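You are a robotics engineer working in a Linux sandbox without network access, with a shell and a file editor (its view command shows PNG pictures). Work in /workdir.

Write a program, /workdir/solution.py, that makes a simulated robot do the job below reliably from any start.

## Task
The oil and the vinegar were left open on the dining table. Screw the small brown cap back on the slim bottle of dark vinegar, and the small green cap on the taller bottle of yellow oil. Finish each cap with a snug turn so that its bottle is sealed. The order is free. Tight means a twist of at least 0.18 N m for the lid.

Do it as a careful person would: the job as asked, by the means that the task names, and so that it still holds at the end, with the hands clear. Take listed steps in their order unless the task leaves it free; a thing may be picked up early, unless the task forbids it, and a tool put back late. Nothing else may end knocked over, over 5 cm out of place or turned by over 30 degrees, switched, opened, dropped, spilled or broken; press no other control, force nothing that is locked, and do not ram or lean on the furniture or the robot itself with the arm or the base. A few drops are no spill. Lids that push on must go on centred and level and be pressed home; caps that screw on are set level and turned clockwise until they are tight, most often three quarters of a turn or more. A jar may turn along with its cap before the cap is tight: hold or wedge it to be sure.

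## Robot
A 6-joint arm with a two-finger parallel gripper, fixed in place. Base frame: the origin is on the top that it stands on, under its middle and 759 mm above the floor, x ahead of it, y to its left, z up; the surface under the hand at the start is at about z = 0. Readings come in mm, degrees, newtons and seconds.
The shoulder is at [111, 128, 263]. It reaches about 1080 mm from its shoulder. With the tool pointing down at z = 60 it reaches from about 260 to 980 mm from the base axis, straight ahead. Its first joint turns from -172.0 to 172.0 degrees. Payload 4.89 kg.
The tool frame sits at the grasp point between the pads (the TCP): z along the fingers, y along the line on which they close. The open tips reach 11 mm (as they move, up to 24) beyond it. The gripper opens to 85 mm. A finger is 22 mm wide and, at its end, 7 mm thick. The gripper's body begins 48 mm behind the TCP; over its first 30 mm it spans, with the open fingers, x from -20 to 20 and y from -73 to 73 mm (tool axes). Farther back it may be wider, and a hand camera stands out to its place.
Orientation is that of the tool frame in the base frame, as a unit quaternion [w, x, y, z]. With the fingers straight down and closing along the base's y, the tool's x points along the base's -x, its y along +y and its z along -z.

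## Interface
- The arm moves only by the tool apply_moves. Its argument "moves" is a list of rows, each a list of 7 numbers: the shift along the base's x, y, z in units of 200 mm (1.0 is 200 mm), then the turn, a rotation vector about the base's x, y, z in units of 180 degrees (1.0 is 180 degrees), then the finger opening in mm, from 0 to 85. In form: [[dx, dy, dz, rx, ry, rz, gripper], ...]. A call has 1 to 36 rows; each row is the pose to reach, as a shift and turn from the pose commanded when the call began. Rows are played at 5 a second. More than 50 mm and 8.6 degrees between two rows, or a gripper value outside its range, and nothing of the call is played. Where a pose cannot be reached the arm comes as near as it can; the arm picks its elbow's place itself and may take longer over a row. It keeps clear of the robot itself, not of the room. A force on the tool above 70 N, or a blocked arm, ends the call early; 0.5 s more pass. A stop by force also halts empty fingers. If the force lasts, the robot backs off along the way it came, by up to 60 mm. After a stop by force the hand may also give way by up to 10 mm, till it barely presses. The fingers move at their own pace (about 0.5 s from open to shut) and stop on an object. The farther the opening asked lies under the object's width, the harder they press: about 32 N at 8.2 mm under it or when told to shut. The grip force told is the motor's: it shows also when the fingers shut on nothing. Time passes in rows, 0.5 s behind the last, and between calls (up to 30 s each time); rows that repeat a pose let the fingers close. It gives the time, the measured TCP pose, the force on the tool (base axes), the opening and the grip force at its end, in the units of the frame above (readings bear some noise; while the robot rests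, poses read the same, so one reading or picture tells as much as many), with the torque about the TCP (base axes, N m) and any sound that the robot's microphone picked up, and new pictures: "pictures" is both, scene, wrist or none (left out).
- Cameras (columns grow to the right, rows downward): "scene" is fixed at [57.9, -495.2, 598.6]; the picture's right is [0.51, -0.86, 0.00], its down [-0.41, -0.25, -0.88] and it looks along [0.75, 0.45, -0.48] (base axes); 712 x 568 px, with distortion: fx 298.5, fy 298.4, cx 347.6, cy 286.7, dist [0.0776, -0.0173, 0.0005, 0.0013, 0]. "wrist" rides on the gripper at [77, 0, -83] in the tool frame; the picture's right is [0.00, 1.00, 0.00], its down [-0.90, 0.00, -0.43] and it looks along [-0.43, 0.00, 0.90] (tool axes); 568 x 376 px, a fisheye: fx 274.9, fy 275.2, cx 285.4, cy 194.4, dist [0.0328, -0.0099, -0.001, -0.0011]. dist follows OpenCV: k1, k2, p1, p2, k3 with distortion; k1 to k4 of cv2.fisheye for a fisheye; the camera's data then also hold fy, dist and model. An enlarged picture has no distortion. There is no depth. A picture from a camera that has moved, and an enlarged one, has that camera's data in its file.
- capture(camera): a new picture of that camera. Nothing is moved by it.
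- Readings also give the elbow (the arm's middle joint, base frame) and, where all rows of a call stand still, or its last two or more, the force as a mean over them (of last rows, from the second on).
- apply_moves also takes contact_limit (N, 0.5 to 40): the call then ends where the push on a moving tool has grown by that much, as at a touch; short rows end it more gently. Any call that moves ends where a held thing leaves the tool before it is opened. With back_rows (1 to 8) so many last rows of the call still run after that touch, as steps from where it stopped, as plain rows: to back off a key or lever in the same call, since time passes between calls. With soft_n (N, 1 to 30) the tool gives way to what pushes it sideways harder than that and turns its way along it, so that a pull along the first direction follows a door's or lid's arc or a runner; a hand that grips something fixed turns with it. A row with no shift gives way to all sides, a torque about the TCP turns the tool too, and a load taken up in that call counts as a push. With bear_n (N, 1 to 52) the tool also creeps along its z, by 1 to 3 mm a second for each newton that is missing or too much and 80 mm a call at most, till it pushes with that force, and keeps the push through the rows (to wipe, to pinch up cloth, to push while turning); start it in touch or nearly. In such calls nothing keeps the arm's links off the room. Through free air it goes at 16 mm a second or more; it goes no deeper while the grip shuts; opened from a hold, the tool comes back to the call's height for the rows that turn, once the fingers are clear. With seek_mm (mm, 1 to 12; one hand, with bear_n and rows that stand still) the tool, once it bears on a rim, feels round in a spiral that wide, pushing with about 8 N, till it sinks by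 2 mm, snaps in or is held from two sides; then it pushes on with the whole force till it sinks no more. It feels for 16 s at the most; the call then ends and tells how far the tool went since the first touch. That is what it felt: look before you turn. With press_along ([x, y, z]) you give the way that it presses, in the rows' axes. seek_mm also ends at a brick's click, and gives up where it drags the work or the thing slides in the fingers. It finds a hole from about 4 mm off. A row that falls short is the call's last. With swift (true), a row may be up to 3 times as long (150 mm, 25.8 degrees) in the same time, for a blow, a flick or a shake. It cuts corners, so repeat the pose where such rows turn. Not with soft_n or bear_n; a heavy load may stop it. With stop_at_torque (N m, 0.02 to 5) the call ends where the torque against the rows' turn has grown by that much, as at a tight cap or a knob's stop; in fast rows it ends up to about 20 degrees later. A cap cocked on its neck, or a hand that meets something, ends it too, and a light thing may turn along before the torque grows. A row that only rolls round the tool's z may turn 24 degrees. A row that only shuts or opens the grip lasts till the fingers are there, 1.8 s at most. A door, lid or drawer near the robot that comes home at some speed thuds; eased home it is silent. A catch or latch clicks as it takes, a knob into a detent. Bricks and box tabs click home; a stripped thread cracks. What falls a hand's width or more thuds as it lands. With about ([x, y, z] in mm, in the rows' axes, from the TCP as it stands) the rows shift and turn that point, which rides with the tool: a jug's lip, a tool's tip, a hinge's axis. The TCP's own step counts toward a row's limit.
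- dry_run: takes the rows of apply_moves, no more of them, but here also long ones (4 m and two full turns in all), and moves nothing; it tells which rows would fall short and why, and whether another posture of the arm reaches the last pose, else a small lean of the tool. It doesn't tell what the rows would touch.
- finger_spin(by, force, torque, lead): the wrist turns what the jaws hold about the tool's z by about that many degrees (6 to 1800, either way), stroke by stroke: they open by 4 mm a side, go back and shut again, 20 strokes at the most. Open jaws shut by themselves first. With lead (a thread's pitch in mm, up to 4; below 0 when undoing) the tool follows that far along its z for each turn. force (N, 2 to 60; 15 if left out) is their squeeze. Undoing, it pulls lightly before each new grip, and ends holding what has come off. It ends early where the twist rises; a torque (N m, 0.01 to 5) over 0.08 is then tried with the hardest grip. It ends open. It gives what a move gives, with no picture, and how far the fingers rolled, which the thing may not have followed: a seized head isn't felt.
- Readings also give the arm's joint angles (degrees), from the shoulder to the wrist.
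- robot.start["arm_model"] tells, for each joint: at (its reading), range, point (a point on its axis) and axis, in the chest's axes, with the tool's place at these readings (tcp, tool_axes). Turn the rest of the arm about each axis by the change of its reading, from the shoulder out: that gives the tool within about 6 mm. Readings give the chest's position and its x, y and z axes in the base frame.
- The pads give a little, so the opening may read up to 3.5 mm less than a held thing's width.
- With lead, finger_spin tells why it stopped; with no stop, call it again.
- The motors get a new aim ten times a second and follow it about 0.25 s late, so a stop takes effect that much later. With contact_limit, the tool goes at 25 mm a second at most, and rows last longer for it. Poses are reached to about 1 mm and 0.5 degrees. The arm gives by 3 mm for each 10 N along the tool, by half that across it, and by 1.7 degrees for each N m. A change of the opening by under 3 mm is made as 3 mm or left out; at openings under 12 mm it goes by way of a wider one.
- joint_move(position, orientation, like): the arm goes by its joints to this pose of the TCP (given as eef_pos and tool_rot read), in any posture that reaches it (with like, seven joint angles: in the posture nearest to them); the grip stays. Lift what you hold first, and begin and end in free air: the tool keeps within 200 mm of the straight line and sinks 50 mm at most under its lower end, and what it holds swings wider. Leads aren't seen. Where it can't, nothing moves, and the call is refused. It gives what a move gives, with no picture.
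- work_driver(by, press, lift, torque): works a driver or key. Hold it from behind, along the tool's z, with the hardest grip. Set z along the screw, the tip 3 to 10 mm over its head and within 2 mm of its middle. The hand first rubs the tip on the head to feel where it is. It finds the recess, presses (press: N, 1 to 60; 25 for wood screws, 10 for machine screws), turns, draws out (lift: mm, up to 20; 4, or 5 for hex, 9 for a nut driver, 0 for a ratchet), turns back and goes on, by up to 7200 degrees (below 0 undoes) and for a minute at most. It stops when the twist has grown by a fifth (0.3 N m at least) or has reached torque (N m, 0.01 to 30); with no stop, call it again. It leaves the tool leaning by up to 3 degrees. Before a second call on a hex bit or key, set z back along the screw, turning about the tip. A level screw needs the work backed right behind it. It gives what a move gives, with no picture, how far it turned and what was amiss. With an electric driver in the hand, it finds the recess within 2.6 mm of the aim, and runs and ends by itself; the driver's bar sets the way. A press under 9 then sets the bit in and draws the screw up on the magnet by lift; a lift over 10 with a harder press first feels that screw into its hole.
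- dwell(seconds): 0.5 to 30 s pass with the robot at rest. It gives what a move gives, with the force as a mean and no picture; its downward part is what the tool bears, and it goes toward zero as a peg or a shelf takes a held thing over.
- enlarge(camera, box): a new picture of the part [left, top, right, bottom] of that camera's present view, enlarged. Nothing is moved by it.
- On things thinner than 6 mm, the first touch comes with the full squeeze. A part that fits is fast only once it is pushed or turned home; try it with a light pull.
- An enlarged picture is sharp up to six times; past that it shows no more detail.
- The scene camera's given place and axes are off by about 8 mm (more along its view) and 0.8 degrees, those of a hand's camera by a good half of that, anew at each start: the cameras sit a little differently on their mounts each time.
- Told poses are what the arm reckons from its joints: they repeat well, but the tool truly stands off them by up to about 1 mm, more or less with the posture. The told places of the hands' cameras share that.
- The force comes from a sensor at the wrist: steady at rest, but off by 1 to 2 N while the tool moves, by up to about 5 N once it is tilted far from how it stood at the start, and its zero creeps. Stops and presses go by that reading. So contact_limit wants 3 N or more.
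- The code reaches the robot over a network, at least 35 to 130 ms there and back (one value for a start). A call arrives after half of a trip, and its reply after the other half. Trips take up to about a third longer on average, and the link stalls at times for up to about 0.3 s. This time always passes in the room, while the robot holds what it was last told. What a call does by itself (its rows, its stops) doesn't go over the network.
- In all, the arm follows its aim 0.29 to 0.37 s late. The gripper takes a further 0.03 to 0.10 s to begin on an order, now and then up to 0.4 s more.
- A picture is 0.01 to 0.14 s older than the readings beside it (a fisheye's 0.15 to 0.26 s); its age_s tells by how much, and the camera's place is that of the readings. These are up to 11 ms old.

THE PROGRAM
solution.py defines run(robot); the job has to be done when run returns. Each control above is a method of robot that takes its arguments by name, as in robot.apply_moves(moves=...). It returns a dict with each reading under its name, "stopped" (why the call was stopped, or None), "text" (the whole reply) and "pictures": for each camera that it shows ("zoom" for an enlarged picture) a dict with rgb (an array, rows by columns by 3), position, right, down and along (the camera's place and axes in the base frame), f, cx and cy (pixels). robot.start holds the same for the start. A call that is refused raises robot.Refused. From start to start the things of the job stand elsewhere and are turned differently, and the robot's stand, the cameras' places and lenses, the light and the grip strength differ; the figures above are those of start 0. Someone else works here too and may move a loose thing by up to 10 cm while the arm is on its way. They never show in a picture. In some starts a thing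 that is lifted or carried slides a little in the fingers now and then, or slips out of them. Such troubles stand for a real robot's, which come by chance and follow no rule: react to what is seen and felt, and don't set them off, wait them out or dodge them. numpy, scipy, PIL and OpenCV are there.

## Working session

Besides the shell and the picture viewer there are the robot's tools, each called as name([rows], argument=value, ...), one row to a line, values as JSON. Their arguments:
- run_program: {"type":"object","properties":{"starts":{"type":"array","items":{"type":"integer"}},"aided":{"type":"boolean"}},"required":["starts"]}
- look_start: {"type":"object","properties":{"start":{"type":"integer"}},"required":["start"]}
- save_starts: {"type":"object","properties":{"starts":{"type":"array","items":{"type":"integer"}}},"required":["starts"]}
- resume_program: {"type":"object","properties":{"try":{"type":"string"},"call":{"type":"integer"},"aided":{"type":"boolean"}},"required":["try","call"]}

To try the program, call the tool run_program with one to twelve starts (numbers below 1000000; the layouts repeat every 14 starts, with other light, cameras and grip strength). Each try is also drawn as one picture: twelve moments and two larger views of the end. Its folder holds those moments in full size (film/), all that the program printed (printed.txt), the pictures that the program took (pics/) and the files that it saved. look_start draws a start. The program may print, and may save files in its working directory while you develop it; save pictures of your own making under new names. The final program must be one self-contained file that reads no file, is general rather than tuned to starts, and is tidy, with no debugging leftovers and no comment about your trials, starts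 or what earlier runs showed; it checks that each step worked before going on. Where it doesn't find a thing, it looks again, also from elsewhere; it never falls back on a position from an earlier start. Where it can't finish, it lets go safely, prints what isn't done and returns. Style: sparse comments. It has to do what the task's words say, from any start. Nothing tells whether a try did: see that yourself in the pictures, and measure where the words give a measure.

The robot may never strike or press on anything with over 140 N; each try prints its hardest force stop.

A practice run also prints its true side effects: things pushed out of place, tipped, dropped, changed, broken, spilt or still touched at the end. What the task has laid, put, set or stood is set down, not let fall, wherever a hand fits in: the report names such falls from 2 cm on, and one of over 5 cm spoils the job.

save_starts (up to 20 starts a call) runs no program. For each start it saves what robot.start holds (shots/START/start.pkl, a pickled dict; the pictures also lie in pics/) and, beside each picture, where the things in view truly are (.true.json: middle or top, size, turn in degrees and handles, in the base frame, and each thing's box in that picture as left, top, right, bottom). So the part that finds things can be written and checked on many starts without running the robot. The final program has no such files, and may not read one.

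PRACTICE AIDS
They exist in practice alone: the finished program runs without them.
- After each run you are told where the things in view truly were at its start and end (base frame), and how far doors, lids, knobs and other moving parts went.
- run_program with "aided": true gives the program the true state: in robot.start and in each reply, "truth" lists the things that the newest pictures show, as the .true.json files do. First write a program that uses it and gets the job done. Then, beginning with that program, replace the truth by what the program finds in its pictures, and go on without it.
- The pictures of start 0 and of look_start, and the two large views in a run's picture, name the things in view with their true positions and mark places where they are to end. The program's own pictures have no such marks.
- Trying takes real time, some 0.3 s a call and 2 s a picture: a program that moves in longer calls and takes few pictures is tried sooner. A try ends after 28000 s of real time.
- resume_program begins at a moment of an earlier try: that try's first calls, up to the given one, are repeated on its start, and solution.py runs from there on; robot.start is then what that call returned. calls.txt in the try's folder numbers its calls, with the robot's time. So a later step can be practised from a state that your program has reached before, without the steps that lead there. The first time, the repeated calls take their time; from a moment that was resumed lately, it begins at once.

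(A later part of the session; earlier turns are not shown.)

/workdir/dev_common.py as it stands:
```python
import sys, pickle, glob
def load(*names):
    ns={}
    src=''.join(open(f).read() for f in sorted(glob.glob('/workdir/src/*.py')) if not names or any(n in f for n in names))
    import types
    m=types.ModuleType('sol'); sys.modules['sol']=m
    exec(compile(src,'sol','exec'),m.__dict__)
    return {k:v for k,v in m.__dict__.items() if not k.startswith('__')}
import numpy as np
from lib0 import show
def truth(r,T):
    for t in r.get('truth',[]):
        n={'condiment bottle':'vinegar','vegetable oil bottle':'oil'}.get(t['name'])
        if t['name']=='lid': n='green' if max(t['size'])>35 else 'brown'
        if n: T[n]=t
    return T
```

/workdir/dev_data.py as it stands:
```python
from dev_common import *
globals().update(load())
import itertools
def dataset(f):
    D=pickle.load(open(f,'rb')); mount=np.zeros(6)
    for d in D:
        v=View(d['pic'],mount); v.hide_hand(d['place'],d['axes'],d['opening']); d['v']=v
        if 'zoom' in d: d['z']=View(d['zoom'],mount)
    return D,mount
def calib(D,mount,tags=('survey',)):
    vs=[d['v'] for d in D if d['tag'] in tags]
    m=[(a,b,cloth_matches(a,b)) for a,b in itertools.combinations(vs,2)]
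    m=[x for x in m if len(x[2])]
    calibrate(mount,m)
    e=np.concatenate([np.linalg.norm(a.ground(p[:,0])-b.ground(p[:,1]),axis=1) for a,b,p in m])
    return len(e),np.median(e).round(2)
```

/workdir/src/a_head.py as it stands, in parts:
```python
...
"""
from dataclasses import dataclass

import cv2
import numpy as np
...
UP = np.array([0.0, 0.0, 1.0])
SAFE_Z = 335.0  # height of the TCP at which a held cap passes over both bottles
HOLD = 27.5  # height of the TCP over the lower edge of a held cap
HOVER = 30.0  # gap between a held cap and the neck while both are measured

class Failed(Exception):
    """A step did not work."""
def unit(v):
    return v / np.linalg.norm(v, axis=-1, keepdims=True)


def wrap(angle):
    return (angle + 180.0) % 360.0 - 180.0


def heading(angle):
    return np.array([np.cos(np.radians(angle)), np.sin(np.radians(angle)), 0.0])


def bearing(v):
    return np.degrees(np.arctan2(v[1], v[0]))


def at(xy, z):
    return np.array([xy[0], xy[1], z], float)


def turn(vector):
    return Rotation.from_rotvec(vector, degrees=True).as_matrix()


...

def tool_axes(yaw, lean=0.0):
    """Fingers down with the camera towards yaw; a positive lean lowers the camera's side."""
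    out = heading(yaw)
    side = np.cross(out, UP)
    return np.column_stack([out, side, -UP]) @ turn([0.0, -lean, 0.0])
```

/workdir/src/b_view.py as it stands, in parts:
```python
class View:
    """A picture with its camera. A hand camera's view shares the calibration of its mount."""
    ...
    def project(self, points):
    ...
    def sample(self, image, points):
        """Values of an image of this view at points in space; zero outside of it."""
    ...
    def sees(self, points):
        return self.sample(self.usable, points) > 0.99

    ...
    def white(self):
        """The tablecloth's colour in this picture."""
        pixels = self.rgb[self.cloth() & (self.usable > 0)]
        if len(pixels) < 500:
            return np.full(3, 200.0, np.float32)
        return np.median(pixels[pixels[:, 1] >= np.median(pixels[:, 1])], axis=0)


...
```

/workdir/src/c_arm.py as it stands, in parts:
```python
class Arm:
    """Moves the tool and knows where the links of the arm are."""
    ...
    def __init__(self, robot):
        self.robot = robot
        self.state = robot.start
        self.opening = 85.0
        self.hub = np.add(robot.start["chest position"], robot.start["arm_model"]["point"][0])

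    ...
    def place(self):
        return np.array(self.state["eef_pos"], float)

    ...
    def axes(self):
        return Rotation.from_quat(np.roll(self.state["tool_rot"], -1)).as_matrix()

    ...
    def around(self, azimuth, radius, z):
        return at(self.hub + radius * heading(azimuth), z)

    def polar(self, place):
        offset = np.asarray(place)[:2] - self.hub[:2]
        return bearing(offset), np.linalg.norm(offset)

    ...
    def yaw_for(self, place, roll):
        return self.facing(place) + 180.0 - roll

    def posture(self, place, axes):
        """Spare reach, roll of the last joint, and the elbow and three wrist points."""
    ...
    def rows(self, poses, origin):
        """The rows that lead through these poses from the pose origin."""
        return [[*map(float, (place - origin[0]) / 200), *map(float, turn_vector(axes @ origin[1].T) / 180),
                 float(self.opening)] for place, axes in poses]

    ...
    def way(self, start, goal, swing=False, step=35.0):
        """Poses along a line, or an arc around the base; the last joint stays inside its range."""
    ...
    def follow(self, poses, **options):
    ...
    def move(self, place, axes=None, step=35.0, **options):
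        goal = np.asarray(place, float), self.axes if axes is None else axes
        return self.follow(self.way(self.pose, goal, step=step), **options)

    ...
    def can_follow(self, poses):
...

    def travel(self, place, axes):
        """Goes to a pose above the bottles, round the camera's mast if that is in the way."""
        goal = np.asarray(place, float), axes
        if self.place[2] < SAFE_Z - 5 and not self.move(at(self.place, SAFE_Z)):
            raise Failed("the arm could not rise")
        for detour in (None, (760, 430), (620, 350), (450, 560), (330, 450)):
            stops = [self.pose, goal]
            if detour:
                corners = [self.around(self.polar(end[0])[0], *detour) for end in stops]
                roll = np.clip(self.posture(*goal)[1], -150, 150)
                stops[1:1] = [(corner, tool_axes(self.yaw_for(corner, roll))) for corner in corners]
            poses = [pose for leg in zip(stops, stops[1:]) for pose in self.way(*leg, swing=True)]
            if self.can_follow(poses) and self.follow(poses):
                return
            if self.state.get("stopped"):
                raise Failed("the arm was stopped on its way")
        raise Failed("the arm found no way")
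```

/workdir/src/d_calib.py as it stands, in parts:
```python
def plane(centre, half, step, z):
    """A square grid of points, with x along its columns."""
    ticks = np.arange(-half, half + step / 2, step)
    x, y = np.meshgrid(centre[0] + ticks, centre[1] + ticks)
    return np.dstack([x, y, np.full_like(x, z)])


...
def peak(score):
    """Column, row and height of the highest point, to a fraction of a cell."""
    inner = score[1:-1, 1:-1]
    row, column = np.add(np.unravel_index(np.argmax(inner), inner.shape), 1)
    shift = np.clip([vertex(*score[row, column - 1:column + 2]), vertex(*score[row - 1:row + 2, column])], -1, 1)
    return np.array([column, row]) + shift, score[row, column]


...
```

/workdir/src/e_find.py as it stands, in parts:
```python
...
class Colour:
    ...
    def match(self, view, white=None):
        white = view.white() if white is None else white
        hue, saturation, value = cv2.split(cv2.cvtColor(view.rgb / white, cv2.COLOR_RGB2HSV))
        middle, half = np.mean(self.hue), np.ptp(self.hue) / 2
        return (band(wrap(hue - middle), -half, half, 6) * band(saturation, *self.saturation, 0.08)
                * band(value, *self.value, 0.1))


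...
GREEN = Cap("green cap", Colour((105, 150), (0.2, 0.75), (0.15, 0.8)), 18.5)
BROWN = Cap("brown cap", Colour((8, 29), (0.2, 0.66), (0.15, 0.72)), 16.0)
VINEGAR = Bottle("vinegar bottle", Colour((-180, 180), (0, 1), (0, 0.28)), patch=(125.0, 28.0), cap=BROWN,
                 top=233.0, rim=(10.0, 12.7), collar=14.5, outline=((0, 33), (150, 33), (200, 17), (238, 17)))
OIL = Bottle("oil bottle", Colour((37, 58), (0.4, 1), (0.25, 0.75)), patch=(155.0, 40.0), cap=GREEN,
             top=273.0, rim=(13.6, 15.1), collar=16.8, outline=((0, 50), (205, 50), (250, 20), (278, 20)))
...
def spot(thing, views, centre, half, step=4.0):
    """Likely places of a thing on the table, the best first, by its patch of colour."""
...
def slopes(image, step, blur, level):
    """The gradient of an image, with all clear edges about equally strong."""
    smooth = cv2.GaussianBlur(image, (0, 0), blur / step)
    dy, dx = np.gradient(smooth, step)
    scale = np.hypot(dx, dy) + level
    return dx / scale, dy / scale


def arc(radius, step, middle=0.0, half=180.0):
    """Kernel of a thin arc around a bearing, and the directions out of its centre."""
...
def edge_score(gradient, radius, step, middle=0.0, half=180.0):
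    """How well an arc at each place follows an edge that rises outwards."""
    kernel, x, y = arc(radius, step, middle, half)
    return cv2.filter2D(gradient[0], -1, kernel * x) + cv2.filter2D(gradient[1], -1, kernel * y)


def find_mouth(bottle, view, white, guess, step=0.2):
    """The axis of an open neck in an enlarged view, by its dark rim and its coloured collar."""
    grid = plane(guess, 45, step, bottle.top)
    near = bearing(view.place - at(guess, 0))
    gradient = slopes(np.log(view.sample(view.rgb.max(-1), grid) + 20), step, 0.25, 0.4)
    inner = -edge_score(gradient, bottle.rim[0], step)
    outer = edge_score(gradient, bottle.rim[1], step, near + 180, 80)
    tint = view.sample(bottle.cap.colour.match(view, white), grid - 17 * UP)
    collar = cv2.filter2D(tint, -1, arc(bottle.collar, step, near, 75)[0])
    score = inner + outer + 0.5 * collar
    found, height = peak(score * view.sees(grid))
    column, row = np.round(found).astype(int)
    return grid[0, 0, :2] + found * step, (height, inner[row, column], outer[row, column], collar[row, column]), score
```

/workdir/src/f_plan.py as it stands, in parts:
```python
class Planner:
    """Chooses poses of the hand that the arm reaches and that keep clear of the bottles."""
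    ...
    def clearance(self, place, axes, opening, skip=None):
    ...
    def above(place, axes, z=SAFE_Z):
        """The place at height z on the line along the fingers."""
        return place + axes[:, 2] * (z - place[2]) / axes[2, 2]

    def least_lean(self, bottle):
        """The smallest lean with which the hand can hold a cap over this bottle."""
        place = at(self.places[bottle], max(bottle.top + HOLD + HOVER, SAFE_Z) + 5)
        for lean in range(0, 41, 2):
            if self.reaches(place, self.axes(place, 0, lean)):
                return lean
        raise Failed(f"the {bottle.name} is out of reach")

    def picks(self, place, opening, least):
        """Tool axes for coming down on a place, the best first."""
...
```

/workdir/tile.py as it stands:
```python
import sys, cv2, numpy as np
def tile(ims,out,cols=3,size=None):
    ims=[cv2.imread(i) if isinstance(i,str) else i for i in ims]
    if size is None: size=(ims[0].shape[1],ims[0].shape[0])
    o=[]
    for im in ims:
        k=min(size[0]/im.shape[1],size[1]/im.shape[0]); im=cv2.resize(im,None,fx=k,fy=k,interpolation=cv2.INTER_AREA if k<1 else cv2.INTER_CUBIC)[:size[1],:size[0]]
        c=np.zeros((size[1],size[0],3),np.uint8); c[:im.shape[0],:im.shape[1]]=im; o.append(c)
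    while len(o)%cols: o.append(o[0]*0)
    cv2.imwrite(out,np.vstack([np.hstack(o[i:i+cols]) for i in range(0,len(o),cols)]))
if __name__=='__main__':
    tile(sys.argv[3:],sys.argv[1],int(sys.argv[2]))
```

```bash
cd /workdir
cat >> src/e_find.py <<'E'

def outline(cap, view, centre, axes, count=90):
    """Points of a cap's outline in its own frame, and their outward directions in the picture."""
    ring = np.array([heading(angle) for angle in range(0, 360, 4)])
    half = cap.height / 2
    body = np.vstack([(cap.radius - inset) * ring + z * UP
                      for inset, z in ((0.2, -half), (0.0, half - 1.8), (0.5, half - 0.5), (1.8, half))])
    pixels = view.project(centre + body @ axes.T)
    loop = cv2.convexHull(pixels.astype(np.float32), returnPoints=False)[:, 0]
    loop = np.append(loop, loop[0])
    run = np.append(0, np.cumsum(np.linalg.norm(np.diff(pixels[loop], axis=0), axis=1)))
    ticks = np.linspace(0, run[-1], count, endpoint=False)
    points = np.column_stack([np.interp(ticks, run, body[loop, k]) for k in range(3)])
    pixels = view.project(centre + points @ axes.T)
    along = unit(np.roll(pixels, -1, 0) - np.roll(pixels, 1, 0))
    return points, np.column_stack([along[:, 1], -along[:, 0]])


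def fit_cap(cap, view, white, centre, axes, spread, search, held=False):
    """Centre and axes of a cap in an enlarged view, and the share of its outline and colour that agree.

    spread is how far it may be off along its three axes and about its x and y.
    A held cap has the fingers on its y axis.
    """
    scale = view.focal[0] / np.linalg.norm(centre - view.place)
    grey = cv2.GaussianBlur(view.rgb.mean(-1), (0, 0), 0.2 * scale)
    dx, dy = slopes(np.log(grey + 15), 1 / scale, 0.2, 0.3)
    tint = cap.colour.match(view, white)

    def read(image, pixels):
        return ndimage.map_coordinates(image, [pixels[..., 1], pixels[..., 0]], order=1, mode="nearest")

    def pose(values):
        return centre + axes @ values[:3], axes @ turn([*values[3:], 0.0])

    def drawn(values, points):
        middle, frame = pose(values)
        return view.project(middle + points @ frame.T)

    def visible(values):
        points, normals = outline(cap, view, *pose(values))
        keep = np.abs(points[:, 1]) < (0.85 if held else 2) * cap.radius
        return points[keep], normals[keep], drawn(values, points[keep])

    values = np.zeros(5)
    points, normals, pixels = visible(values)
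    shifts = scale * plane((0, 0), search, 0.5, 0)[..., :2].reshape(-1, 1, 2)
    edges = read(dx, pixels + shifts) * normals[:, 0] + read(dy, pixels + shifts) * normals[:, 1]
    inside = read(tint, pixels + shifts - 2.5 * scale * normals)
    shift = shifts[np.argmax(edges.mean(1) + 0.5 * inside.mean(1))]
    for width in (1.5, 1.0, 0.6):
        ticks = scale * np.linspace(-width, width, 31)
        lines = (pixels + shift)[:, None] + ticks[:, None] * normals[:, None]
        rise = np.gradient(read(grey, lines), axis=1)
        found = lines[np.arange(len(lines)), np.argmax(rise, axis=1)]
        clear = read(dx, found) * normals[:, 0] + read(dy, found) * normals[:, 1] > 0.3

        def misfit(trial):
            gaps = ((drawn(trial, points) - found) * normals).sum(1) / scale
            return np.concatenate([gaps * clear / 0.25, 0.5 * trial / spread])

        fit = least_squares(misfit, values, loss="soft_l1")
        values, agree = fit.x, np.mean(clear & (np.abs(fit.fun[:-5]) < 2))
        points, normals, pixels = visible(values)
        shift = 0.0
    return *pose(values), min(agree, 0.4 + read(tint, pixels - 3 * scale * normals).mean())
E
cat > t_cap.py <<'E'
from dev_data import *
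from tile import tile
import time
ims=[]
for f in sorted(glob.glob(sys.argv[1])):
    D,mount=dataset(f); print(f,calib(D,mount),mount.round(1))
    for d in D:
        tag=d['tag'].split()
        if len(tag)<2 or not d['zooms']: continue
        cap={'brown':BROWN,'green':GREEN}[tag[1]]; z=View(d['zooms'][0],mount); w=d['v'].white()
        t=d['truth'][tag[1]]; c=np.array(t['centre'],float); t0=time.time()
        if tag[0] in('low','open'):
            m,A,q=fit_cap(cap,z,w,c+[3,-2,0],np.eye(3),np.array([9,9,.01,.01,.01]),12)
            on=m
        elif tag[0] in('shut','up','hover'):
            if tag[0]=='shut':
                y=d['axes'][:,1]; y=unit(at(y,0)); A0=np.column_stack([np.cross(y,UP),y,UP])
                G=(at(d['place'],9)-d['place'])@d['axes']; GA=d['axes'].T@A0
            m,A,q=fit_cap(cap,z,w,d['place']+d['axes']@G,d['axes']@GA,np.array([2,1,5,.01,3]),8,True)
        elif tag[0] in('on','done'):
            m,A,q=fit_cap(cap,z,w,c+[1,-1,2],np.eye(3),np.array([5,5,5,1,1]),8)
        else: continue
        loc=(m-d['place'])@d['axes']
        print(f"  {d['tag']:12s} q={q:.2f} err(tool)={((m-c)@d['axes']).round(1)} tilt {np.degrees(np.arccos(min(1,A[2,2]))):.1f} true {t['tilt']} local {loc.round(1)} {time.time()-t0:.2f}s")
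        im=np.ascontiguousarray(z.rgb[...,::-1].astype(np.uint8)); P,N=outline(cap,z,m,A)
        for p in z.project(m+P@A.T): cv2.circle(im,tuple(p.round().astype(int)),2,(0,0,255),-1)
        ims.append(im)
tile(ims[:28],'v/a.png',7,(250,250))
E
python3 t_cap.py 'runs/015_start2[2367]/data.pkl'
```

```text
runs/015_start22/data.pkl (148, np.float64(0.31)) [ 1.9  3.2 -0.5  0.2 -0.1  0. ]
  low brown    q=0.44 err(tool)=[ 0.6  0.9 -0.1] tilt 0.0 true 0 local [  3.9   1.8 133.1] 0.05s
  open brown   q=0.71 err(tool)=[-0.1  1.   1. ] tilt 0.0 true 0 local [ 3.1  1.  19.3] 0.05s
  shut brown   q=1.00 err(tool)=[-1.4  1.4  3.2] tilt 2.2 true 0 local [ 1.8  1.3 21.5] 0.03s
  up brown     q=1.00 err(tool)=[-1.6  1.1  2.4] tilt 1.5 true 0 local [ 2.3  1.1 21. ] 0.03s
  hover brown  q=0.96 err(tool)=[-0.9  1.6  2.6] tilt 6.1 true 4 local [ 2.8  1.4 18. ] 0.04s
  on brown     q=0.66 err(tool)=[ 3.8  1.2 -2.7] tilt 6.8 true 0 local [ 4.4  1.2 14.1] 0.06s
  done brown   q=0.98 err(tool)=[-2.1 -0.1  5.8] tilt 2.8 true 0 local [-2.5  1.5 63.6] 0.05s
  low green    q=0.59 err(tool)=[ 1.1  1.1 -0.1] tilt 0.0 true 0 local [  1.9   0.5 131.3] 0.06s
  open green   q=0.84 err(tool)=[-0.4  0.9  1.3] tilt 0.0 true 0 local [ 0.4  1.  20. ] 0.05s
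  shut green   q=1.00 err(tool)=[-1.1  1.1  2.9] tilt 1.0 true 0 local [-0.6  1.  21.9] 0.03s
  up green     q=0.98 err(tool)=[-0.6  0.9  2.7] tilt 0.3 true 0 local [-0.4  0.9 21.3] 0.04s
  hover green  q=1.00 err(tool)=[-1.3  1.5  2.3] tilt 0.8 true 0 local [ 0.   1.5 21. ] 0.03s
  on green     q=0.81 err(tool)=[ 2.3  1.1 -0.2] tilt 6.3 true 0 local [ 3.3  0.3 16.7] 0.05s
  done green   q=0.79 err(tool)=[-0.2  1.1  3. ] tilt 5.0 true 0 local [ 2.6  1.4 60.8] 0.05s
runs/015_start23/data.pkl (200, np.float64(0.37)) [  3.3   0.2 -12.2  -0.   -0.4  -0.2]
  low brown    q=0.24 err(tool)=[ 0.6  0.6 -0. ] tilt 0.0 true 0 local [  2.6   0.6 131.4] 0.06s
  open brown   q=0.43 err(tool)=[0.2 0.7 0.1] tilt 0.0 true 0 local [ 1.8  0.8 19. ] 0.06s
  shut brown   q=1.00 err(tool)=[-1.5  0.9  3.2] tilt 1.6 true 0 local [ 0.   0.7 22.2] 0.04s
  up brown     q=1.00 err(tool)=[-2.3  0.6  3.3] tilt 0.4 true 0 local [-0.3  0.9 19.9] 0.04s
  hover brown  q=0.96 err(tool)=[-1.2  0.7  2.8] tilt 0.3 true 0 local [ 0.3  0.8 16.3] 0.04s
  on brown     q=0.79 err(tool)=[1.3 0.6 0.5] tilt 2.5 true 0 local [ 0.2  0.6 17.3] 0.06s
  done brown   q=0.81 err(tool)=[0.6 0.8 1.5] tilt 1.0 true 0 local [-0.2  1.9 62.3] 0.05s
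  low green    q=0.47 err(tool)=[ 0.4  0.8 -0.1] tilt 0.0 true 0 local [  5.1   1.  134.4] 0.06s
  open green   q=0.79 err(tool)=[-0.3  1.1  0.6] tilt 0.0 true 0 local [ 4.8  1.1 18.5] 0.06s
  shut green   q=1.00 err(tool)=[-1.4  1.1  2.7] tilt 1.7 true 0 local [ 3.5  1.1 20.8] 0.04s
  up green     q=0.92 err(tool)=[-0.3  1.1  1.3] tilt 0.5 true 0 local [ 4.5  1.1 19.6] 0.04s
  hover green  q=0.96 err(tool)=[-0.4  1.1  1.7] tilt 0.7 true 0 local [ 4.6  0.9 18.8] 0.04s
  on green     q=0.94 err(tool)=[-1.5  0.3  2.6] tilt 0.8 true 0 local [-3.1  0.9 20.1] 0.05s
  done green   q=0.82 err(tool)=[0.7 0.  0.8] tilt 0.6 true 0 local [ 0.5  0.9 62.4] 0.07s
runs/015_start26/data.pkl (217, np.float64(0.28)) [-1.   2.8 -7.5 -0.3 -0.2 -0.1]
  low brown    q=0.44 err(tool)=[-0.4 -0.7  0. ] tilt 0.0 true 0 local [  0.6  -1.1 131.9] 0.05s
  open brown   q=0.51 err(tool)=[-1.  -0.5  0.2] tilt 0.0 true 0 local [ 0.7 -1.1 19.2] 0.06s
  shut brown   q=1.00 err(tool)=[-2.3 -0.3  2.7] tilt 0.8 true 1 local [-1.1  0.5 20.7] 0.04s
  up brown     q=1.00 err(tool)=[-1.8  0.1  2.3] tilt 0.8 true 1 local [-0.7  0.7 20.2] 0.04s
  hover brown  q=1.00 err(tool)=[-2.7 -0.3  2.8] tilt 0.7 true 1 local [-0.7  0.7 20.1] 0.04s
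  on brown     q=0.78 err(tool)=[1.3 1.5 0.6] tilt 2.0 true 0 local [ 0.4 -1.9 17.4] 0.06s
  done brown   q=0.87 err(tool)=[0.  1.5 1.6] tilt 1.9 true 0 local [-1.2  1.5 61.1] 0.06s
  low green    q=0.66 err(tool)=[-0.4  0.1  0. ] tilt 0.0 true 0 local [  0.    0.3 131.1] 0.06s
  open green   q=0.73 err(tool)=[-0.9 -0.1  0.3] tilt 0.0 true 0 local [ 0.6  0.1 18.7] 0.06s
  shut green   q=1.00 err(tool)=[-2.   0.3  2. ] tilt 0.9 true 0 local [-0.5  0.5 20.6] 0.04s
  up green     q=1.00 err(tool)=[-2.5 -0.1  2.2] tilt 0.3 true 0 local [-0.5  0.5 20.3] 0.04s
  hover green  q=1.00 err(tool)=[-1.7 -0.1  2.3] tilt 0.9 true 1 local [-0.1  0.7 20.3] 0.04s
  on green     q=0.93 err(tool)=[-1.1  1.5  2.2] tilt 0.5 true 0 local [-1.1  0.4 19.1] 0.04s
  done green   q=0.79 err(tool)=[-0.1  0.9 -0.3] tilt 2.9 true 0 local [-0.4  0.5 60.1] 0.05s
runs/015_start27/data.pkl (143, np.float64(0.39)) [-1.1  5.3  9.4 -0.1 -0.6 -0.4]
  low brown    q=0.47 err(tool)=[-0.1  0.5  0. ] tilt 0.0 true 0 local [  5.2   0.8 134.8] 0.07s
  open brown   q=0.93 err(tool)=[-0.8  0.9  0.8] tilt 0.0 true 0 local [ 3.5  0.3 18.6] 0.05s
  shut brown   q=1.00 err(tool)=[-1.5  0.5  2.3] tilt 1.9 true 0 local [ 2.5  0.9 20.3] 0.04s
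  up brown     q=0.88 err(tool)=[-1.   0.2  1.4] tilt 1.5 true 1 local [ 3.1  0.7 19.2] 0.04s
  hover brown  q=0.98 err(tool)=[-1.5  1.   2.6] tilt 0.6 true 0 local [ 2.6  0.7 19.8] 0.04s
  on brown     q=0.86 err(tool)=[0.5 0.4 0.5] tilt 3.6 true 0 local [ 0.6  0.3 17.6] 0.06s
  done brown   q=0.99 err(tool)=[-2.3  0.8  4.7] tilt 4.6 true 0 local [-4.6  1.2 64.8] 0.05s
  low green    q=0.59 err(tool)=[0.  0.7 0. ] tilt 0.0 true 0 local [  1.4   1.3 131.6] 0.06s
  open green   q=0.86 err(tool)=[-0.9  1.   0.4] tilt 0.0 true 0 local [ 0.6  0.3 18.8] 0.06s
  shut green   q=1.00 err(tool)=[-1.3  0.5  1.4] tilt 1.0 true 0 local [-0.   0.7 19.9] 0.04s
  up green     q=1.00 err(tool)=[-1.5  1.1  1.4] tilt 0.3 true 0 local [ 0.1  0.7 19.8] 0.04s
  hover green  q=0.98 err(tool)=[-1.3  0.7  1.6] tilt 0.6 true 0 local [-0.2  0.9 19.7] 0.04s
  on green     q=0.96 err(tool)=[-2.   0.8  2. ] tilt 0.4 true 0 local [-1.2  1.4 18.6] 0.05s
  done green   q=0.87 err(tool)=[0.5 0.  0.9] tilt 1.4 true 0 local [ 0.3  1.  59. ] 0.06s
```

View /workdir/v/a.png

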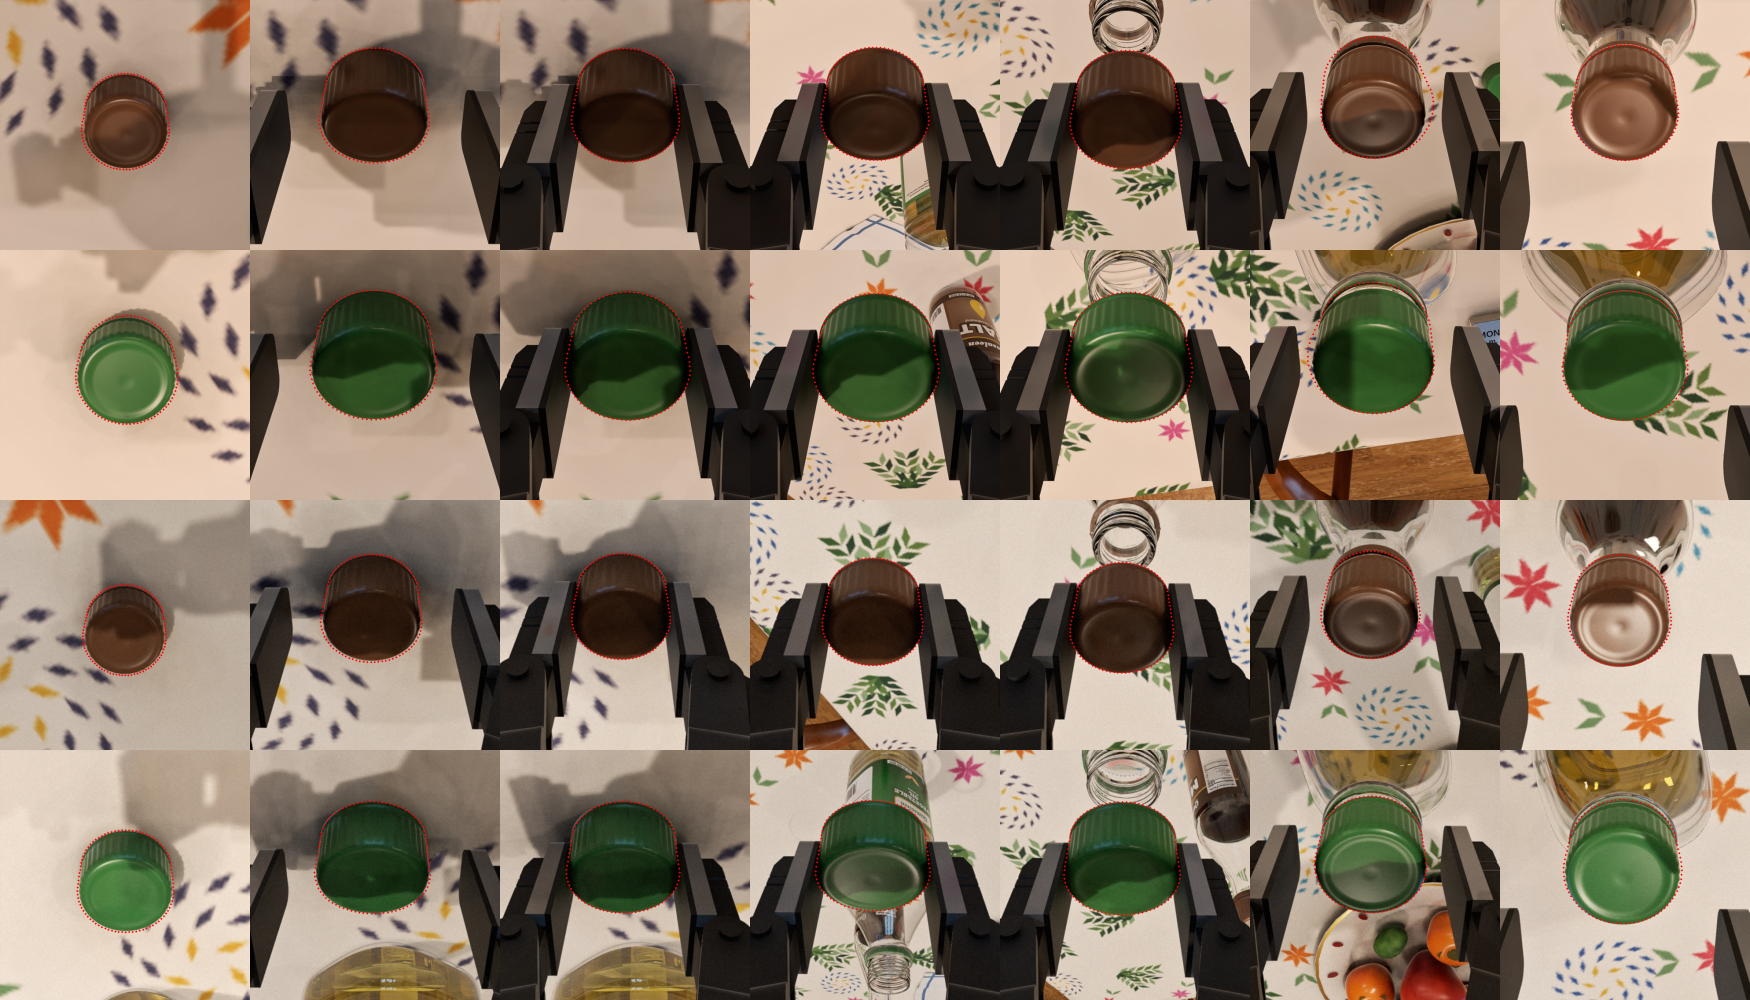

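```bash
cd /workdir && cat > t_prof.py <<'E'
from dev_data import *
import sol
items=[]
for f in sorted(glob.glob('runs/015_start*/data.pkl')):
    D,mount=dataset(f); calib(D,mount)
    for d in D:
        tag=d['tag'].split()
        if len(tag)<2 or not d['zooms'] or tag[0] not in('low','open'): continue
        cap={'brown':BROWN,'green':GREEN}[tag[1]]; z=View(d['zooms'][0],mount); w=d['v'].white()
        c=np.array(d['truth'][tag[1]]['centre'],float)
        m,A,q=fit_cap(cap,z,w,c,np.eye(3),np.array([9,9,.01,.01,.01]),5)
        P,N=outline(cap,z,m,A,180); px=z.project(m+P); s=z.focal[0]/np.linalg.norm(m-z.place)
        grey=cv2.GaussianBlur(z.rgb.mean(-1),(0,0),0.2*s); t=np.linspace(-1.5,1.5,61)*s
        L=px[:,None]+t[:,None]*N[:,None]; v=ndimage.map_coordinates(grey,[L[...,1],L[...,0]],order=1,mode='nearest')
        E=L[np.arange(180),np.gradient(v,axis=1).argmax(1)]
        items.append((cap,tag[0],z,m,E,N,s))
def resid(cap,z,m,E,N,s,p):
    dr,rho,db,dz=p
    prof=[(dr+db,-9),(dr,-7)]+[(dr+rho*(1-np.cos(a)),9-dz-rho*(1-np.sin(a))) for a in np.radians([0,22,45,68,90])]
    ring=np.array([heading(a) for a in range(0,360,3)])
    px=z.project(m+np.vstack([(cap.radius-i)*ring+h*UP for i,h in prof]))
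    return ((px@N.T).max(0)-(E*N).sum(1))/s
for cap in (BROWN,GREEN):
    I=[i for i in items if i[0] is cap]
    def F(x):
        return np.concatenate([resid(cap,z,m+at(x[4+2*k:6+2*k],0),E,N,s,[*x[:3],0]) for k,(c,t,z,m,E,N,s) in enumerate(I)])
    r=least_squares(F,np.r_[0.3,1.8,0.1,0,np.zeros(2*len(I))],loss='cauchy',f_scale=0.15,diff_step=1e-3)
    print(cap.name,r.x[:4].round(2),np.median(abs(r.fun)).round(3),[ (t[1][0],np.median(x).round(2)) for t,x in zip(I,r.fun.reshape(len(I),-1))])
E
python3 t_prof.py | sed 's/np.float64//g'
```

```text
brown cap [  1.04   0.62  -0.28 -20.64] 0.09 [('l', (0.04)), ('o', (0.0)), ('l', (0.01)), ('o', (-0.07)), ('l', (0.03)), ('o', (0.04)), ('l', (0.05)), ('o', (0.03)), ('l', (0.11)), ('o', (-0.08)), ('l', (0.0)), ('o', (0.02)), ('l', (-0.01)), ('o', (-0.14))]
green cap [ 1.02  0.54 -0.44 15.19] 0.078 [('l', (0.08)), ('o', (-0.06)), ('l', (0.09)), ('o', (0.0)), ('l', (0.06)), ('o', (-0.01)), ('l', (-0.0)), ('o', (-0.02)), ('l', (-0.01)), ('o', (-0.06))]
```

```bash
cd /workdir && sed -i 's/\[\*x\[:3\],0\]/x[:4]/; s/np.r_\[0.3,1.8,0.1,0,/np.r_[0.6,1.5,0.1,0.1,/' t_prof.py && cat >> t_prof.py <<'E'
    import matplotlib; 
E
sed -i '$ d' t_prof.py; cat >> t_prof.py <<'E'
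    R=r.fun.reshape(len(I),-1); out=[]
    for x,(c,t,z,m,E,N,s) in zip(R,I):
        a=np.degrees(np.arctan2(N[:,0],-N[:,1])); out.append([np.median(x[abs(wrap(a-b))<12]) for b in range(-180,180,20)])
    out=np.array(out); print(np.median(out[0::2],0).round(2)); print(np.median(out[1::2],0).round(2))
E
python3 t_prof.py | sed 's/np.float64//g'
```

```text
brown cap [ 0.83  2.85 -0.07 -1.18] 0.079 [('l', (0.01)), ('o', (0.04)), ('l', (0.0)), ('o', (-0.05)), ('l', (0.03)), ('o', (0.04)), ('l', (0.03)), ('o', (0.03)), ('l', (0.12)), ('o', (-0.06)), ('l', (-0.02)), ('o', (0.02)), ('l', (-0.03)), ('o', (-0.06))]
[-0.03  0.01  0.04  0.08  0.09  0.11 -0.24 -0.06  0.04  0.04  0.07 -0.01
 -0.13  0.24 -0.04  0.01  0.03 -0.  ]
[ 0.02  0.03 -0.02  0.01 -0.07  0.01 -0.21 -0.04  0.01  0.01  0.08  0.05
 -0.08  0.   -0.09 -0.02 -0.    0.02]
green cap [ 0.78  2.76 -0.2  -1.13] 0.074 [('l', (0.08)), ('o', (-0.06)), ('l', (0.07)), ('o', (0.05)), ('l', (0.05)), ('o', (0.0)), ('l', (-0.02)), ('o', (-0.02)), ('l', (-0.02)), ('o', (-0.06))]
[-0.    0.04  0.05  0.13  0.05  0.11 -0.14  0.03  0.05  0.14  0.11  0.05
 -0.12  0.28  0.05  0.05  0.04  0.03]
[-0.02 -0.02 -0.01 -0.03 -0.11 -0.02 -0.15 -0.03  0.01  0.02 -0.02 -0.05
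 -0.11  0.01 -0.06 -0.06 -0.05 -0.  ]
```

```bash
cd /workdir && cat > t_cap2.py <<'E'
from dev_data import *
import os
if not os.path.exists('cache15.pkl'):
    M={}
    for f in sorted(glob.glob('runs/015_start*/data.pkl')):
        D,mount=dataset(f); calib(D,mount); M[f]=mount
    pickle.dump(M,open('cache15.pkl','wb'))
M=pickle.load(open('cache15.pkl','rb')); E={}
for f,mount in M.items():
    D,m0=dataset(f); m0[:]=mount
    for d in D:
        tag=d['tag'].split()
        if len(tag)<2 or not d['zooms']: continue
        cap={'brown':BROWN,'green':GREEN}[tag[1]]; z=View(d['zooms'][0],mount); w=d['v'].white()
        t=d['truth'][tag[1]]; c=np.array(t['centre'],float)
        if tag[0] in('low','open'):
            m,A,q=fit_cap(cap,z,w,c+[3,-2,0],np.eye(3),np.array([9,9,.01,.01,.01]),12)
        elif tag[0] in('shut','up','hover'):
            if tag[0]=='shut':
                y=d['axes'][:,1]; y=unit(at(y,0)); A0=np.column_stack([np.cross(y,UP),y,UP])
                G=(at(d['place'],9)-d['place'])@d['axes']; GA=d['axes'].T@A0
            m,A,q=fit_cap(cap,z,w,d['place']+d['axes']@G,d['axes']@GA,np.array([2,1,5,.01,3]),8,True)
        else: continue
        e=(m-c)@d['axes']; E.setdefault(tag[0],[]).append([*e,q,np.degrees(np.arccos(min(1,A[2,2])))-t['tilt']])
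        if tag[0]=='hover':
            b=VINEGAR if cap is BROWN else OIL; tb=np.array(d['truth']['vinegar' if cap is BROWN else 'oil']['centre'][:2])
            xy,s,_=find_mouth(b,View(d['zooms'][1],mount),w,tb+[3,4]); em=at(xy-tb,0)@d['axes']
            E.setdefault('mouth',[]).append([*em,s[0],0]); E.setdefault('diff',[]).append([*(at(m-c,0)@d['axes']-em),0,0])
for k,v in E.items(): print(k,np.mean(v,0).round(2),np.std(v,0).round(2),np.min(v,0)[3].round(2))
E
sed -i 's/for inset, z in ((0.2, -half), (0.0, half - 1.8), (0.5, half - 0.5), (1.8, half))/for inset, z in ((0.7, -half), (0.9, half - 0.8), (1.1, half - 0.2), (1.7, half))/' src/e_find.py; python3 t_cap2.py
```

```text
low [ 0.18  0.55 -0.02  0.94  0.  ] [0.54 0.45 0.09 0.02 0.  ] 0.91
open [ 0.08  0.76 -0.01  0.96  0.  ] [0.55 0.53 0.08 0.03 0.  ] 0.87
shut [-0.38  0.76  0.76  1.    0.37] [0.7  0.54 0.67 0.   0.5 ] 1.0
up [-0.25  0.8   0.26  0.98  0.51] [0.8  0.53 0.77 0.04 0.62] 0.88
hover [0.   0.96 0.55 0.98 0.46] [0.63 0.74 0.6  0.02 0.62] 0.94
mouth [ 0.63  0.75 -0.09  0.97  0.  ] [0.37 0.61 0.08 0.17 0.  ] 0.71
diff [-0.7   0.21  0.08  0.    0.  ] [0.46 0.28 0.09 0.   0.  ] 0.0
```

```bash
cd /workdir && cat t_find.py | head -40; python3 - <<'E'
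from dev_data import *
for f in sorted(glob.glob('runs/015_start*/data.pkl')):
    D,mount=dataset(f); calib(D,mount)
    class R: pass
    r=R(); r.start=pickle.load(open('shots/%s/start.pkl'%f.split('start')[1][:2],'rb')); a=Arm(r)
    S=[d for d in D if d['tag']=='survey'][-4:]; T={}
    for d in D:
        for k,v in d['truth'].items(): T.setdefault(k,v)
    az=a.polar(S[2]['place'])[0]; s=''
    for n,t in (('vinegar',VINEGAR),('oil',OIL),('green',GREEN),('brown',BROWN)):
        c=spot(t,[d['v'] for d in S],a.around(az,650,0),560)
        s+=f" {n} e{np.linalg.norm(c[0][0]-T[n]['centre'][:2]):.0f} {c[0][1]:.2f}"+(f"/{c[1][1]:.2f}@{np.round(a.polar(c[1][0]))-[round(az),0]}" if len(c)>1 else '')
    print(f[-16:-9],s)
E
```

```text
from dev_data import *
np.set_printoptions(precision=2,suppress=True,linewidth=200)
M=pickle.load(open('mounts.pkl','rb'))
TH=dict(vinegar=VINEGAR,oil=OIL,green=GREEN,brown=BROWN)
for f in M:
    D,mount=dataset(f); mount[:]=M[f]; T=D[-1]['truth']
    vs=[d['v'] for d in D if d['tag']=='survey']; c=np.mean([T[k] for k in T],0)
    o=f[14:16]
    for k,th in TH.items():
        r=spot(th,vs,c,700)
        o+=f" | {k} {np.linalg.norm(r[0][0]-T[k][:2]):.0f} {r[0][1]:.2f} {r[1][1] if len(r)>1 else 0:.2f}"
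    print(o)
    for k in ('vinegar','oil'):
        o='     '+k[:3]
        for d in D:
            if d['tag']==k:
                xy,q,s=find_mouth(TH[k],d['z'],d['v'].white(),np.array(T[k][:2])+[3,-4])
                tops=np.sort(s[(s==ndimage.maximum_filter(s,11))])[::-1]
                o+=f" | {xy-T[k][:2]} {np.array(q)} {tops[1]:.2f}"
        print(o)
start21  vinegar e4 0.78/0.35@[ 39. 778.] oil e2 0.67 green e2 0.84/0.54@[-26. 556.] brown e2 0.89/0.54@[ 41. 858.]
start22  vinegar e2 0.73/0.55@[ 80. 209.] oil e3 0.82 green e3 0.81/0.38@[-42. 620.] brown e1 0.89/0.43@[  7. 305.]
start23  vinegar e8 0.82/0.46@[-12. 966.] oil e2 0.75 green e1 0.87/0.53@[-22. 689.] brown e1 0.90/0.52@[ 22. 418.]
start24  vinegar e1 0.77/0.34@[ 40. 517.] oil e4 0.81 green e2 0.81/0.57@[ -12. 1029.] brown e3 0.90/0.49@[ -13. 1349.]
start25  vinegar e5 0.62/0.54@[-15. 957.] oil e9 0.75 green e1 0.88/0.63@[-1.000e+00  1.058e+03] brown e1 0.90/0.47@[ 40. 990.]
start26  vinegar e4 0.77/0.53@[-15. 960.] oil e4 0.73 green e1 0.87/0.50@[-25. 690.] brown e2 0.90/0.44@[  39. 1059.]
start27  vinegar e1 0.78/0.34@[ 34. 701.] oil e3 0.82 green e1 0.87/0.43@[-47. 521.] brown e1 0.82/0.44@[ 29. 299.]
```

```bash
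cd /workdir && python3 - <<'E'
s=open('src/e_find.py').read()
old=s[s.index('def find_mouth'):s.index('def outline')]
new='''def find_mouth(bottle, view, white, guess, step=0.2):
    """The axis of an open neck in an enlarged view, by its dark rim and its coloured collar, and its score."""
    grid = plane(guess, 40, step, bottle.top - 1.0)
    near = bearing(view.place - at(guess, 0))
    gradient = slopes(np.log(view.sample(view.rgb.max(-1), grid) + 20), step, 0.25, 0.4)
    inner = -edge_score(gradient, bottle.rim[0], step)
    outer = edge_score(gradient, bottle.rim[1], step, near + 180, 80)
    tint = view.sample(bottle.cap.colour.match(view, white), grid - 16 * UP)
    collar = cv2.filter2D(tint, -1, arc(bottle.collar, step, near, 75)[0])
    found, score = peak((inner + outer + 0.5 * collar) * view.sees(grid))
    return grid[0, 0, :2] + found * step, score


'''
s=s.replace(old,new)
open('src/e_find.py','w').write(s)

s=open('src/a_head.py').read()
s=s.replace('HOVER = 30.0','HOVER = 50.0').replace('from dataclasses import dataclass\n','from dataclasses import dataclass\nfrom itertools import combinations\n')
s=s.replace('''def tool_axes(''','''def tilt(axis):
    """The angle between an axis and the vertical."""
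    return np.degrees(np.arccos(min(1.0, abs(axis[2]))))


def tool_axes(''')
open('src/a_head.py','w').write(s)

s=open('src/c_arm.py').read()
old=s[s.index('    def travel'):]
new='''    def rise(self):
        """Lifts the hand over the bottles; at the end of its reach it draws in as well."""
        if self.place[2] < SAFE_Z - 3:
            azimuth, radius = self.polar(self.place)
            while self.posture(self.around(azimuth, radius, SAFE_Z), self.axes)[0] < 5 and radius > 600:
                radius -= 5
            if not self.move(self.around(azimuth, radius, SAFE_Z)):
                raise Failed("the hand was stopped as it rose")

    def travel(self, place, axes):
        """Goes to a pose above the bottles, round the camera's mast if that is in the way."""
        self.rise()
        goal = np.asarray(place, float), axes
        for detour in (None, (760, 430), (620, 350), (450, 560), (330, 450)):
            stops = [self.pose, goal]
            if detour:
                corners = [self.around(self.polar(end[0])[0], *detour) for end in stops]
                roll = np.clip(self.posture(*goal)[1], -150, 150)
                stops[1:1] = [(corner, tool_axes(self.yaw_for(corner, roll))) for corner in corners]
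            poses = [pose for leg in zip(stops, stops[1:]) for pose in self.way(*leg, swing=True)]
            if self.can_follow(poses):
                if self.follow(poses):
                    return
                if self.state["stopped"]:
                    raise Failed(f"the arm was stopped on its way ({self.state['stopped']})")
        raise Failed("the arm found no way")
'''
s=s.replace(old,new)
open('src/c_arm.py','w').write(s)
E
python3 - <<'E'
from dev_data import *
D=pickle.load(open('runs/015_start21/data.pkl','rb'))
class R: pass
r=R(); r.start=pickle.load(open('shots/21/start.pkl','rb')); a=Arm(r); T=D[-1]['truth']
P=Planner(a,{VINEGAR:np.array(T['vinegar']['centre'][:2]),OIL:np.array(T['oil']['centre'][:2])})
p=at(T['green']['centre'],HOLD); ax=P.picks(p,59,P.least_lean(OIL))[0]
goal=(P.above(p,ax),ax); st=(at(D[-1]['place'],335),D[-1]['axes'])
print(tilt(ax[:,2]),a.posture(*goal)[:2],a.posture(*st)[:2],a.polar(goal[0]))
print([np.round(a.posture(*q)[:2]).tolist() for q in a.way(st,goal,swing=True)])
E
tail -5 runs/015_start21/calls.txt
```

```text
20.00000000000001 (np.float64(180.2852859865152), np.float64(-118.04999639051087)) (np.float64(98.15666755760435), np.float64(109.14975743110789)) (np.float64(-84.58010494480234), np.float64(648.8858832320038))
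[[100.0, 102.0], [102.0, 96.0], [105.0, 89.0], [109.0, 83.0], [113.0, 76.0], [118.0, 69.0], [124.0, 63.0], [130.0, 56.0], [137.0, 49.0], [144.0, 42.0], [152.0, 35.0], [160.0, 28.0], [167.0, 21.0], [175.0, 14.0], [183.0, 7.0], [190.0, -0.0], [197.0, -7.0], [203.0, -15.0], [208.0, -22.0], [213.0, -29.0], [216.0, -36.0], [219.0, -44.0], [220.0, -51.0], [220.0, -59.0], [219.0, -66.0], [216.0, -74.0], [213.0, -81.0], [208.0, -89.0], [202.0, -96.0], [196.0, -104.0], [188.0, -111.0], [180.0, -118.0]]
90 109.1 s dry_run
91 109.1 s dry_run
92 109.2 s dry_run
93 109.2 s dry_run
94 109.3 s dry_run
```

```bash
cd /workdir && cat > solution.py <<'E'
import sys; sys.path.insert(0,'/workdir')
from dev_common import *
globals().update(load())
def run(robot):
    st=pickle.load(open('/workdir/shots/21/start.pkl','rb')); robot.start['arm_model']=st['arm_model']
    a=Arm(robot); print(st['pictures']['scene']['position'])
    P=Planner(a,{VINEGAR:np.array([160,-756.]),OIL:np.array([251,-490.])})
    p=at([230,-620],HOLD)
    for ax in P.picks(p,59,0)[:14]:
        poses=a.way(a.pose,(P.above(p,ax),ax),swing=True); poses=poses[::3]+poses[-1:]+[(p,ax)]
        print(tilt(ax[:,2]).round(),a.posture(p,ax)[1].round(),round(min(P.clearance(q,ax,59) for q in np.linspace(p,P.above(p,ax),9))),len(poses),robot.dry_run(moves=a.rows(poses,a.pose))['text'][:130].replace('\n',' '))
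E
```

```text
(no output)
```

resume_program(try="015_start21", call=89)

```text
start 21: the program ran to its end; ended at 110 s after 14 calls; force stops 0; side effects: none; picture: runs/018_start21/film.png
truly, at the start (base frame, mm): condiment bottle middle [159.0, -757.0, 117.0], turned 21.0 degrees; vegetable oil bottle middle [251.0, -490.0, 137.0], turned -109.0 degrees; pomegranate middle [460.0, -400.0, 44.0], turned 110.0 degrees; persimmon middle [460.0, -319.0, 29.0], turned -98.0 degrees; persimmon middle [393.0, -439.0, 30.0], turned 139.0 degrees; persimmon middle [528.0, -439.0, 31.0], turned 90.0 degrees; feijoa middle [393.0, -361.0, 21.0], turned -120.0 degrees; feijoa middle [528.0, -361.0, 21.0], turned 120.0 degrees
truly, at the end (base frame, mm): condiment bottle middle [160.0, -756.0, 117.0], turned 22.0 degrees; vegetable oil bottle middle [251.0, -490.0, 137.0], turned -109.0 degrees; lid middle [160.0, -756.0, 228.0], turned 109.0 degrees; lid middle [230.0, -620.0, 9.0], turned 90.0 degrees
truly, parts that move: sunday evening lid turns from 0 (shut) to 85 (open) degrees: -0 at the start, -0 to -0 on the way, -0 at the end; saturday evening lid turns from 0 (shut) to 85 (open) degrees: -0 at the start, -0 to -0 on the way, -0 at the end
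[-469.  -414.6 1267.3]
20.0 -108.0 30 13 would fall short: row 10, 11, 12, 13 (row 10: joint 6 at its end (1 is at the shoulder); short by 3.0 mm and 97.0 degrees; another
20.0 163.0 30 5 every row is in reach
20.0 -118.0 22 13 would fall short: row 10, 11, 12, 13 (row 10: joint 6 at its end (1 is at the shoulder); short by 2.0 mm and 96.0 degrees; another
20.0 155.0 23 5 every row is in reach
20.0 -98.0 22 13 would fall short: row 10, 11, 12, 13 (row 10: joint 6 at its end (1 is at the shoulder); short by 3.0 mm and 100.0 degrees; anothe
15.0 -116.0 18 13 would fall short: row 10, 11, 12, 13 (row 10: joint 6 at its end (1 is at the shoulder); short by 3.0 mm and 99.0 degrees; another
15.0 -126.0 18 14 would fall short: row 10, 11, 12, 13, 14 (row 10: joint 6 at its end (1 is at the shoulder); short by 3.0 mm and 97.0 degrees; ano
25.0 -100.0 25 13 would fall short: row 10, 11, 12, 13 (row 10: joint 6 at its end (1 is at the shoulder); short by 3.0 mm and 95.0 degrees; another
15.0 -106.0 17 13 would fall short: row 10, 11, 12, 13 (row 10: joint 6 at its end (1 is at the shoulder); short by 4.0 mm and 95.0 degrees; another
25.0 -111.0 22 13 would fall short: row 10, 11, 12, 13 (row 10: joint 6 at its end (1 is at the shoulder); short by 2.0 mm and 100.0 degrees; anothe
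15.0 -96.0 13 12 would fall short: row 10, 11, 12 (row 10: joint 6 at its end (1 is at the shoulder); short by 4.0 mm and 97.0 degrees; another pos
20.0 -128.0 16 14 would fall short: row 10, 11, 12, 13, 14 (row 10: joint 6 at its end (1 is at the shoulder); short by 2.0 mm and 100.0 degrees; an
20.0 -88.0 14 12 would fall short: row 10, 11, 12 (row 10: joint 6 at its end (1 is at the shoulder); short by 4.0 mm and 96.0 degrees; another pos
20.0 146.0 15 5 every row is in reach
```

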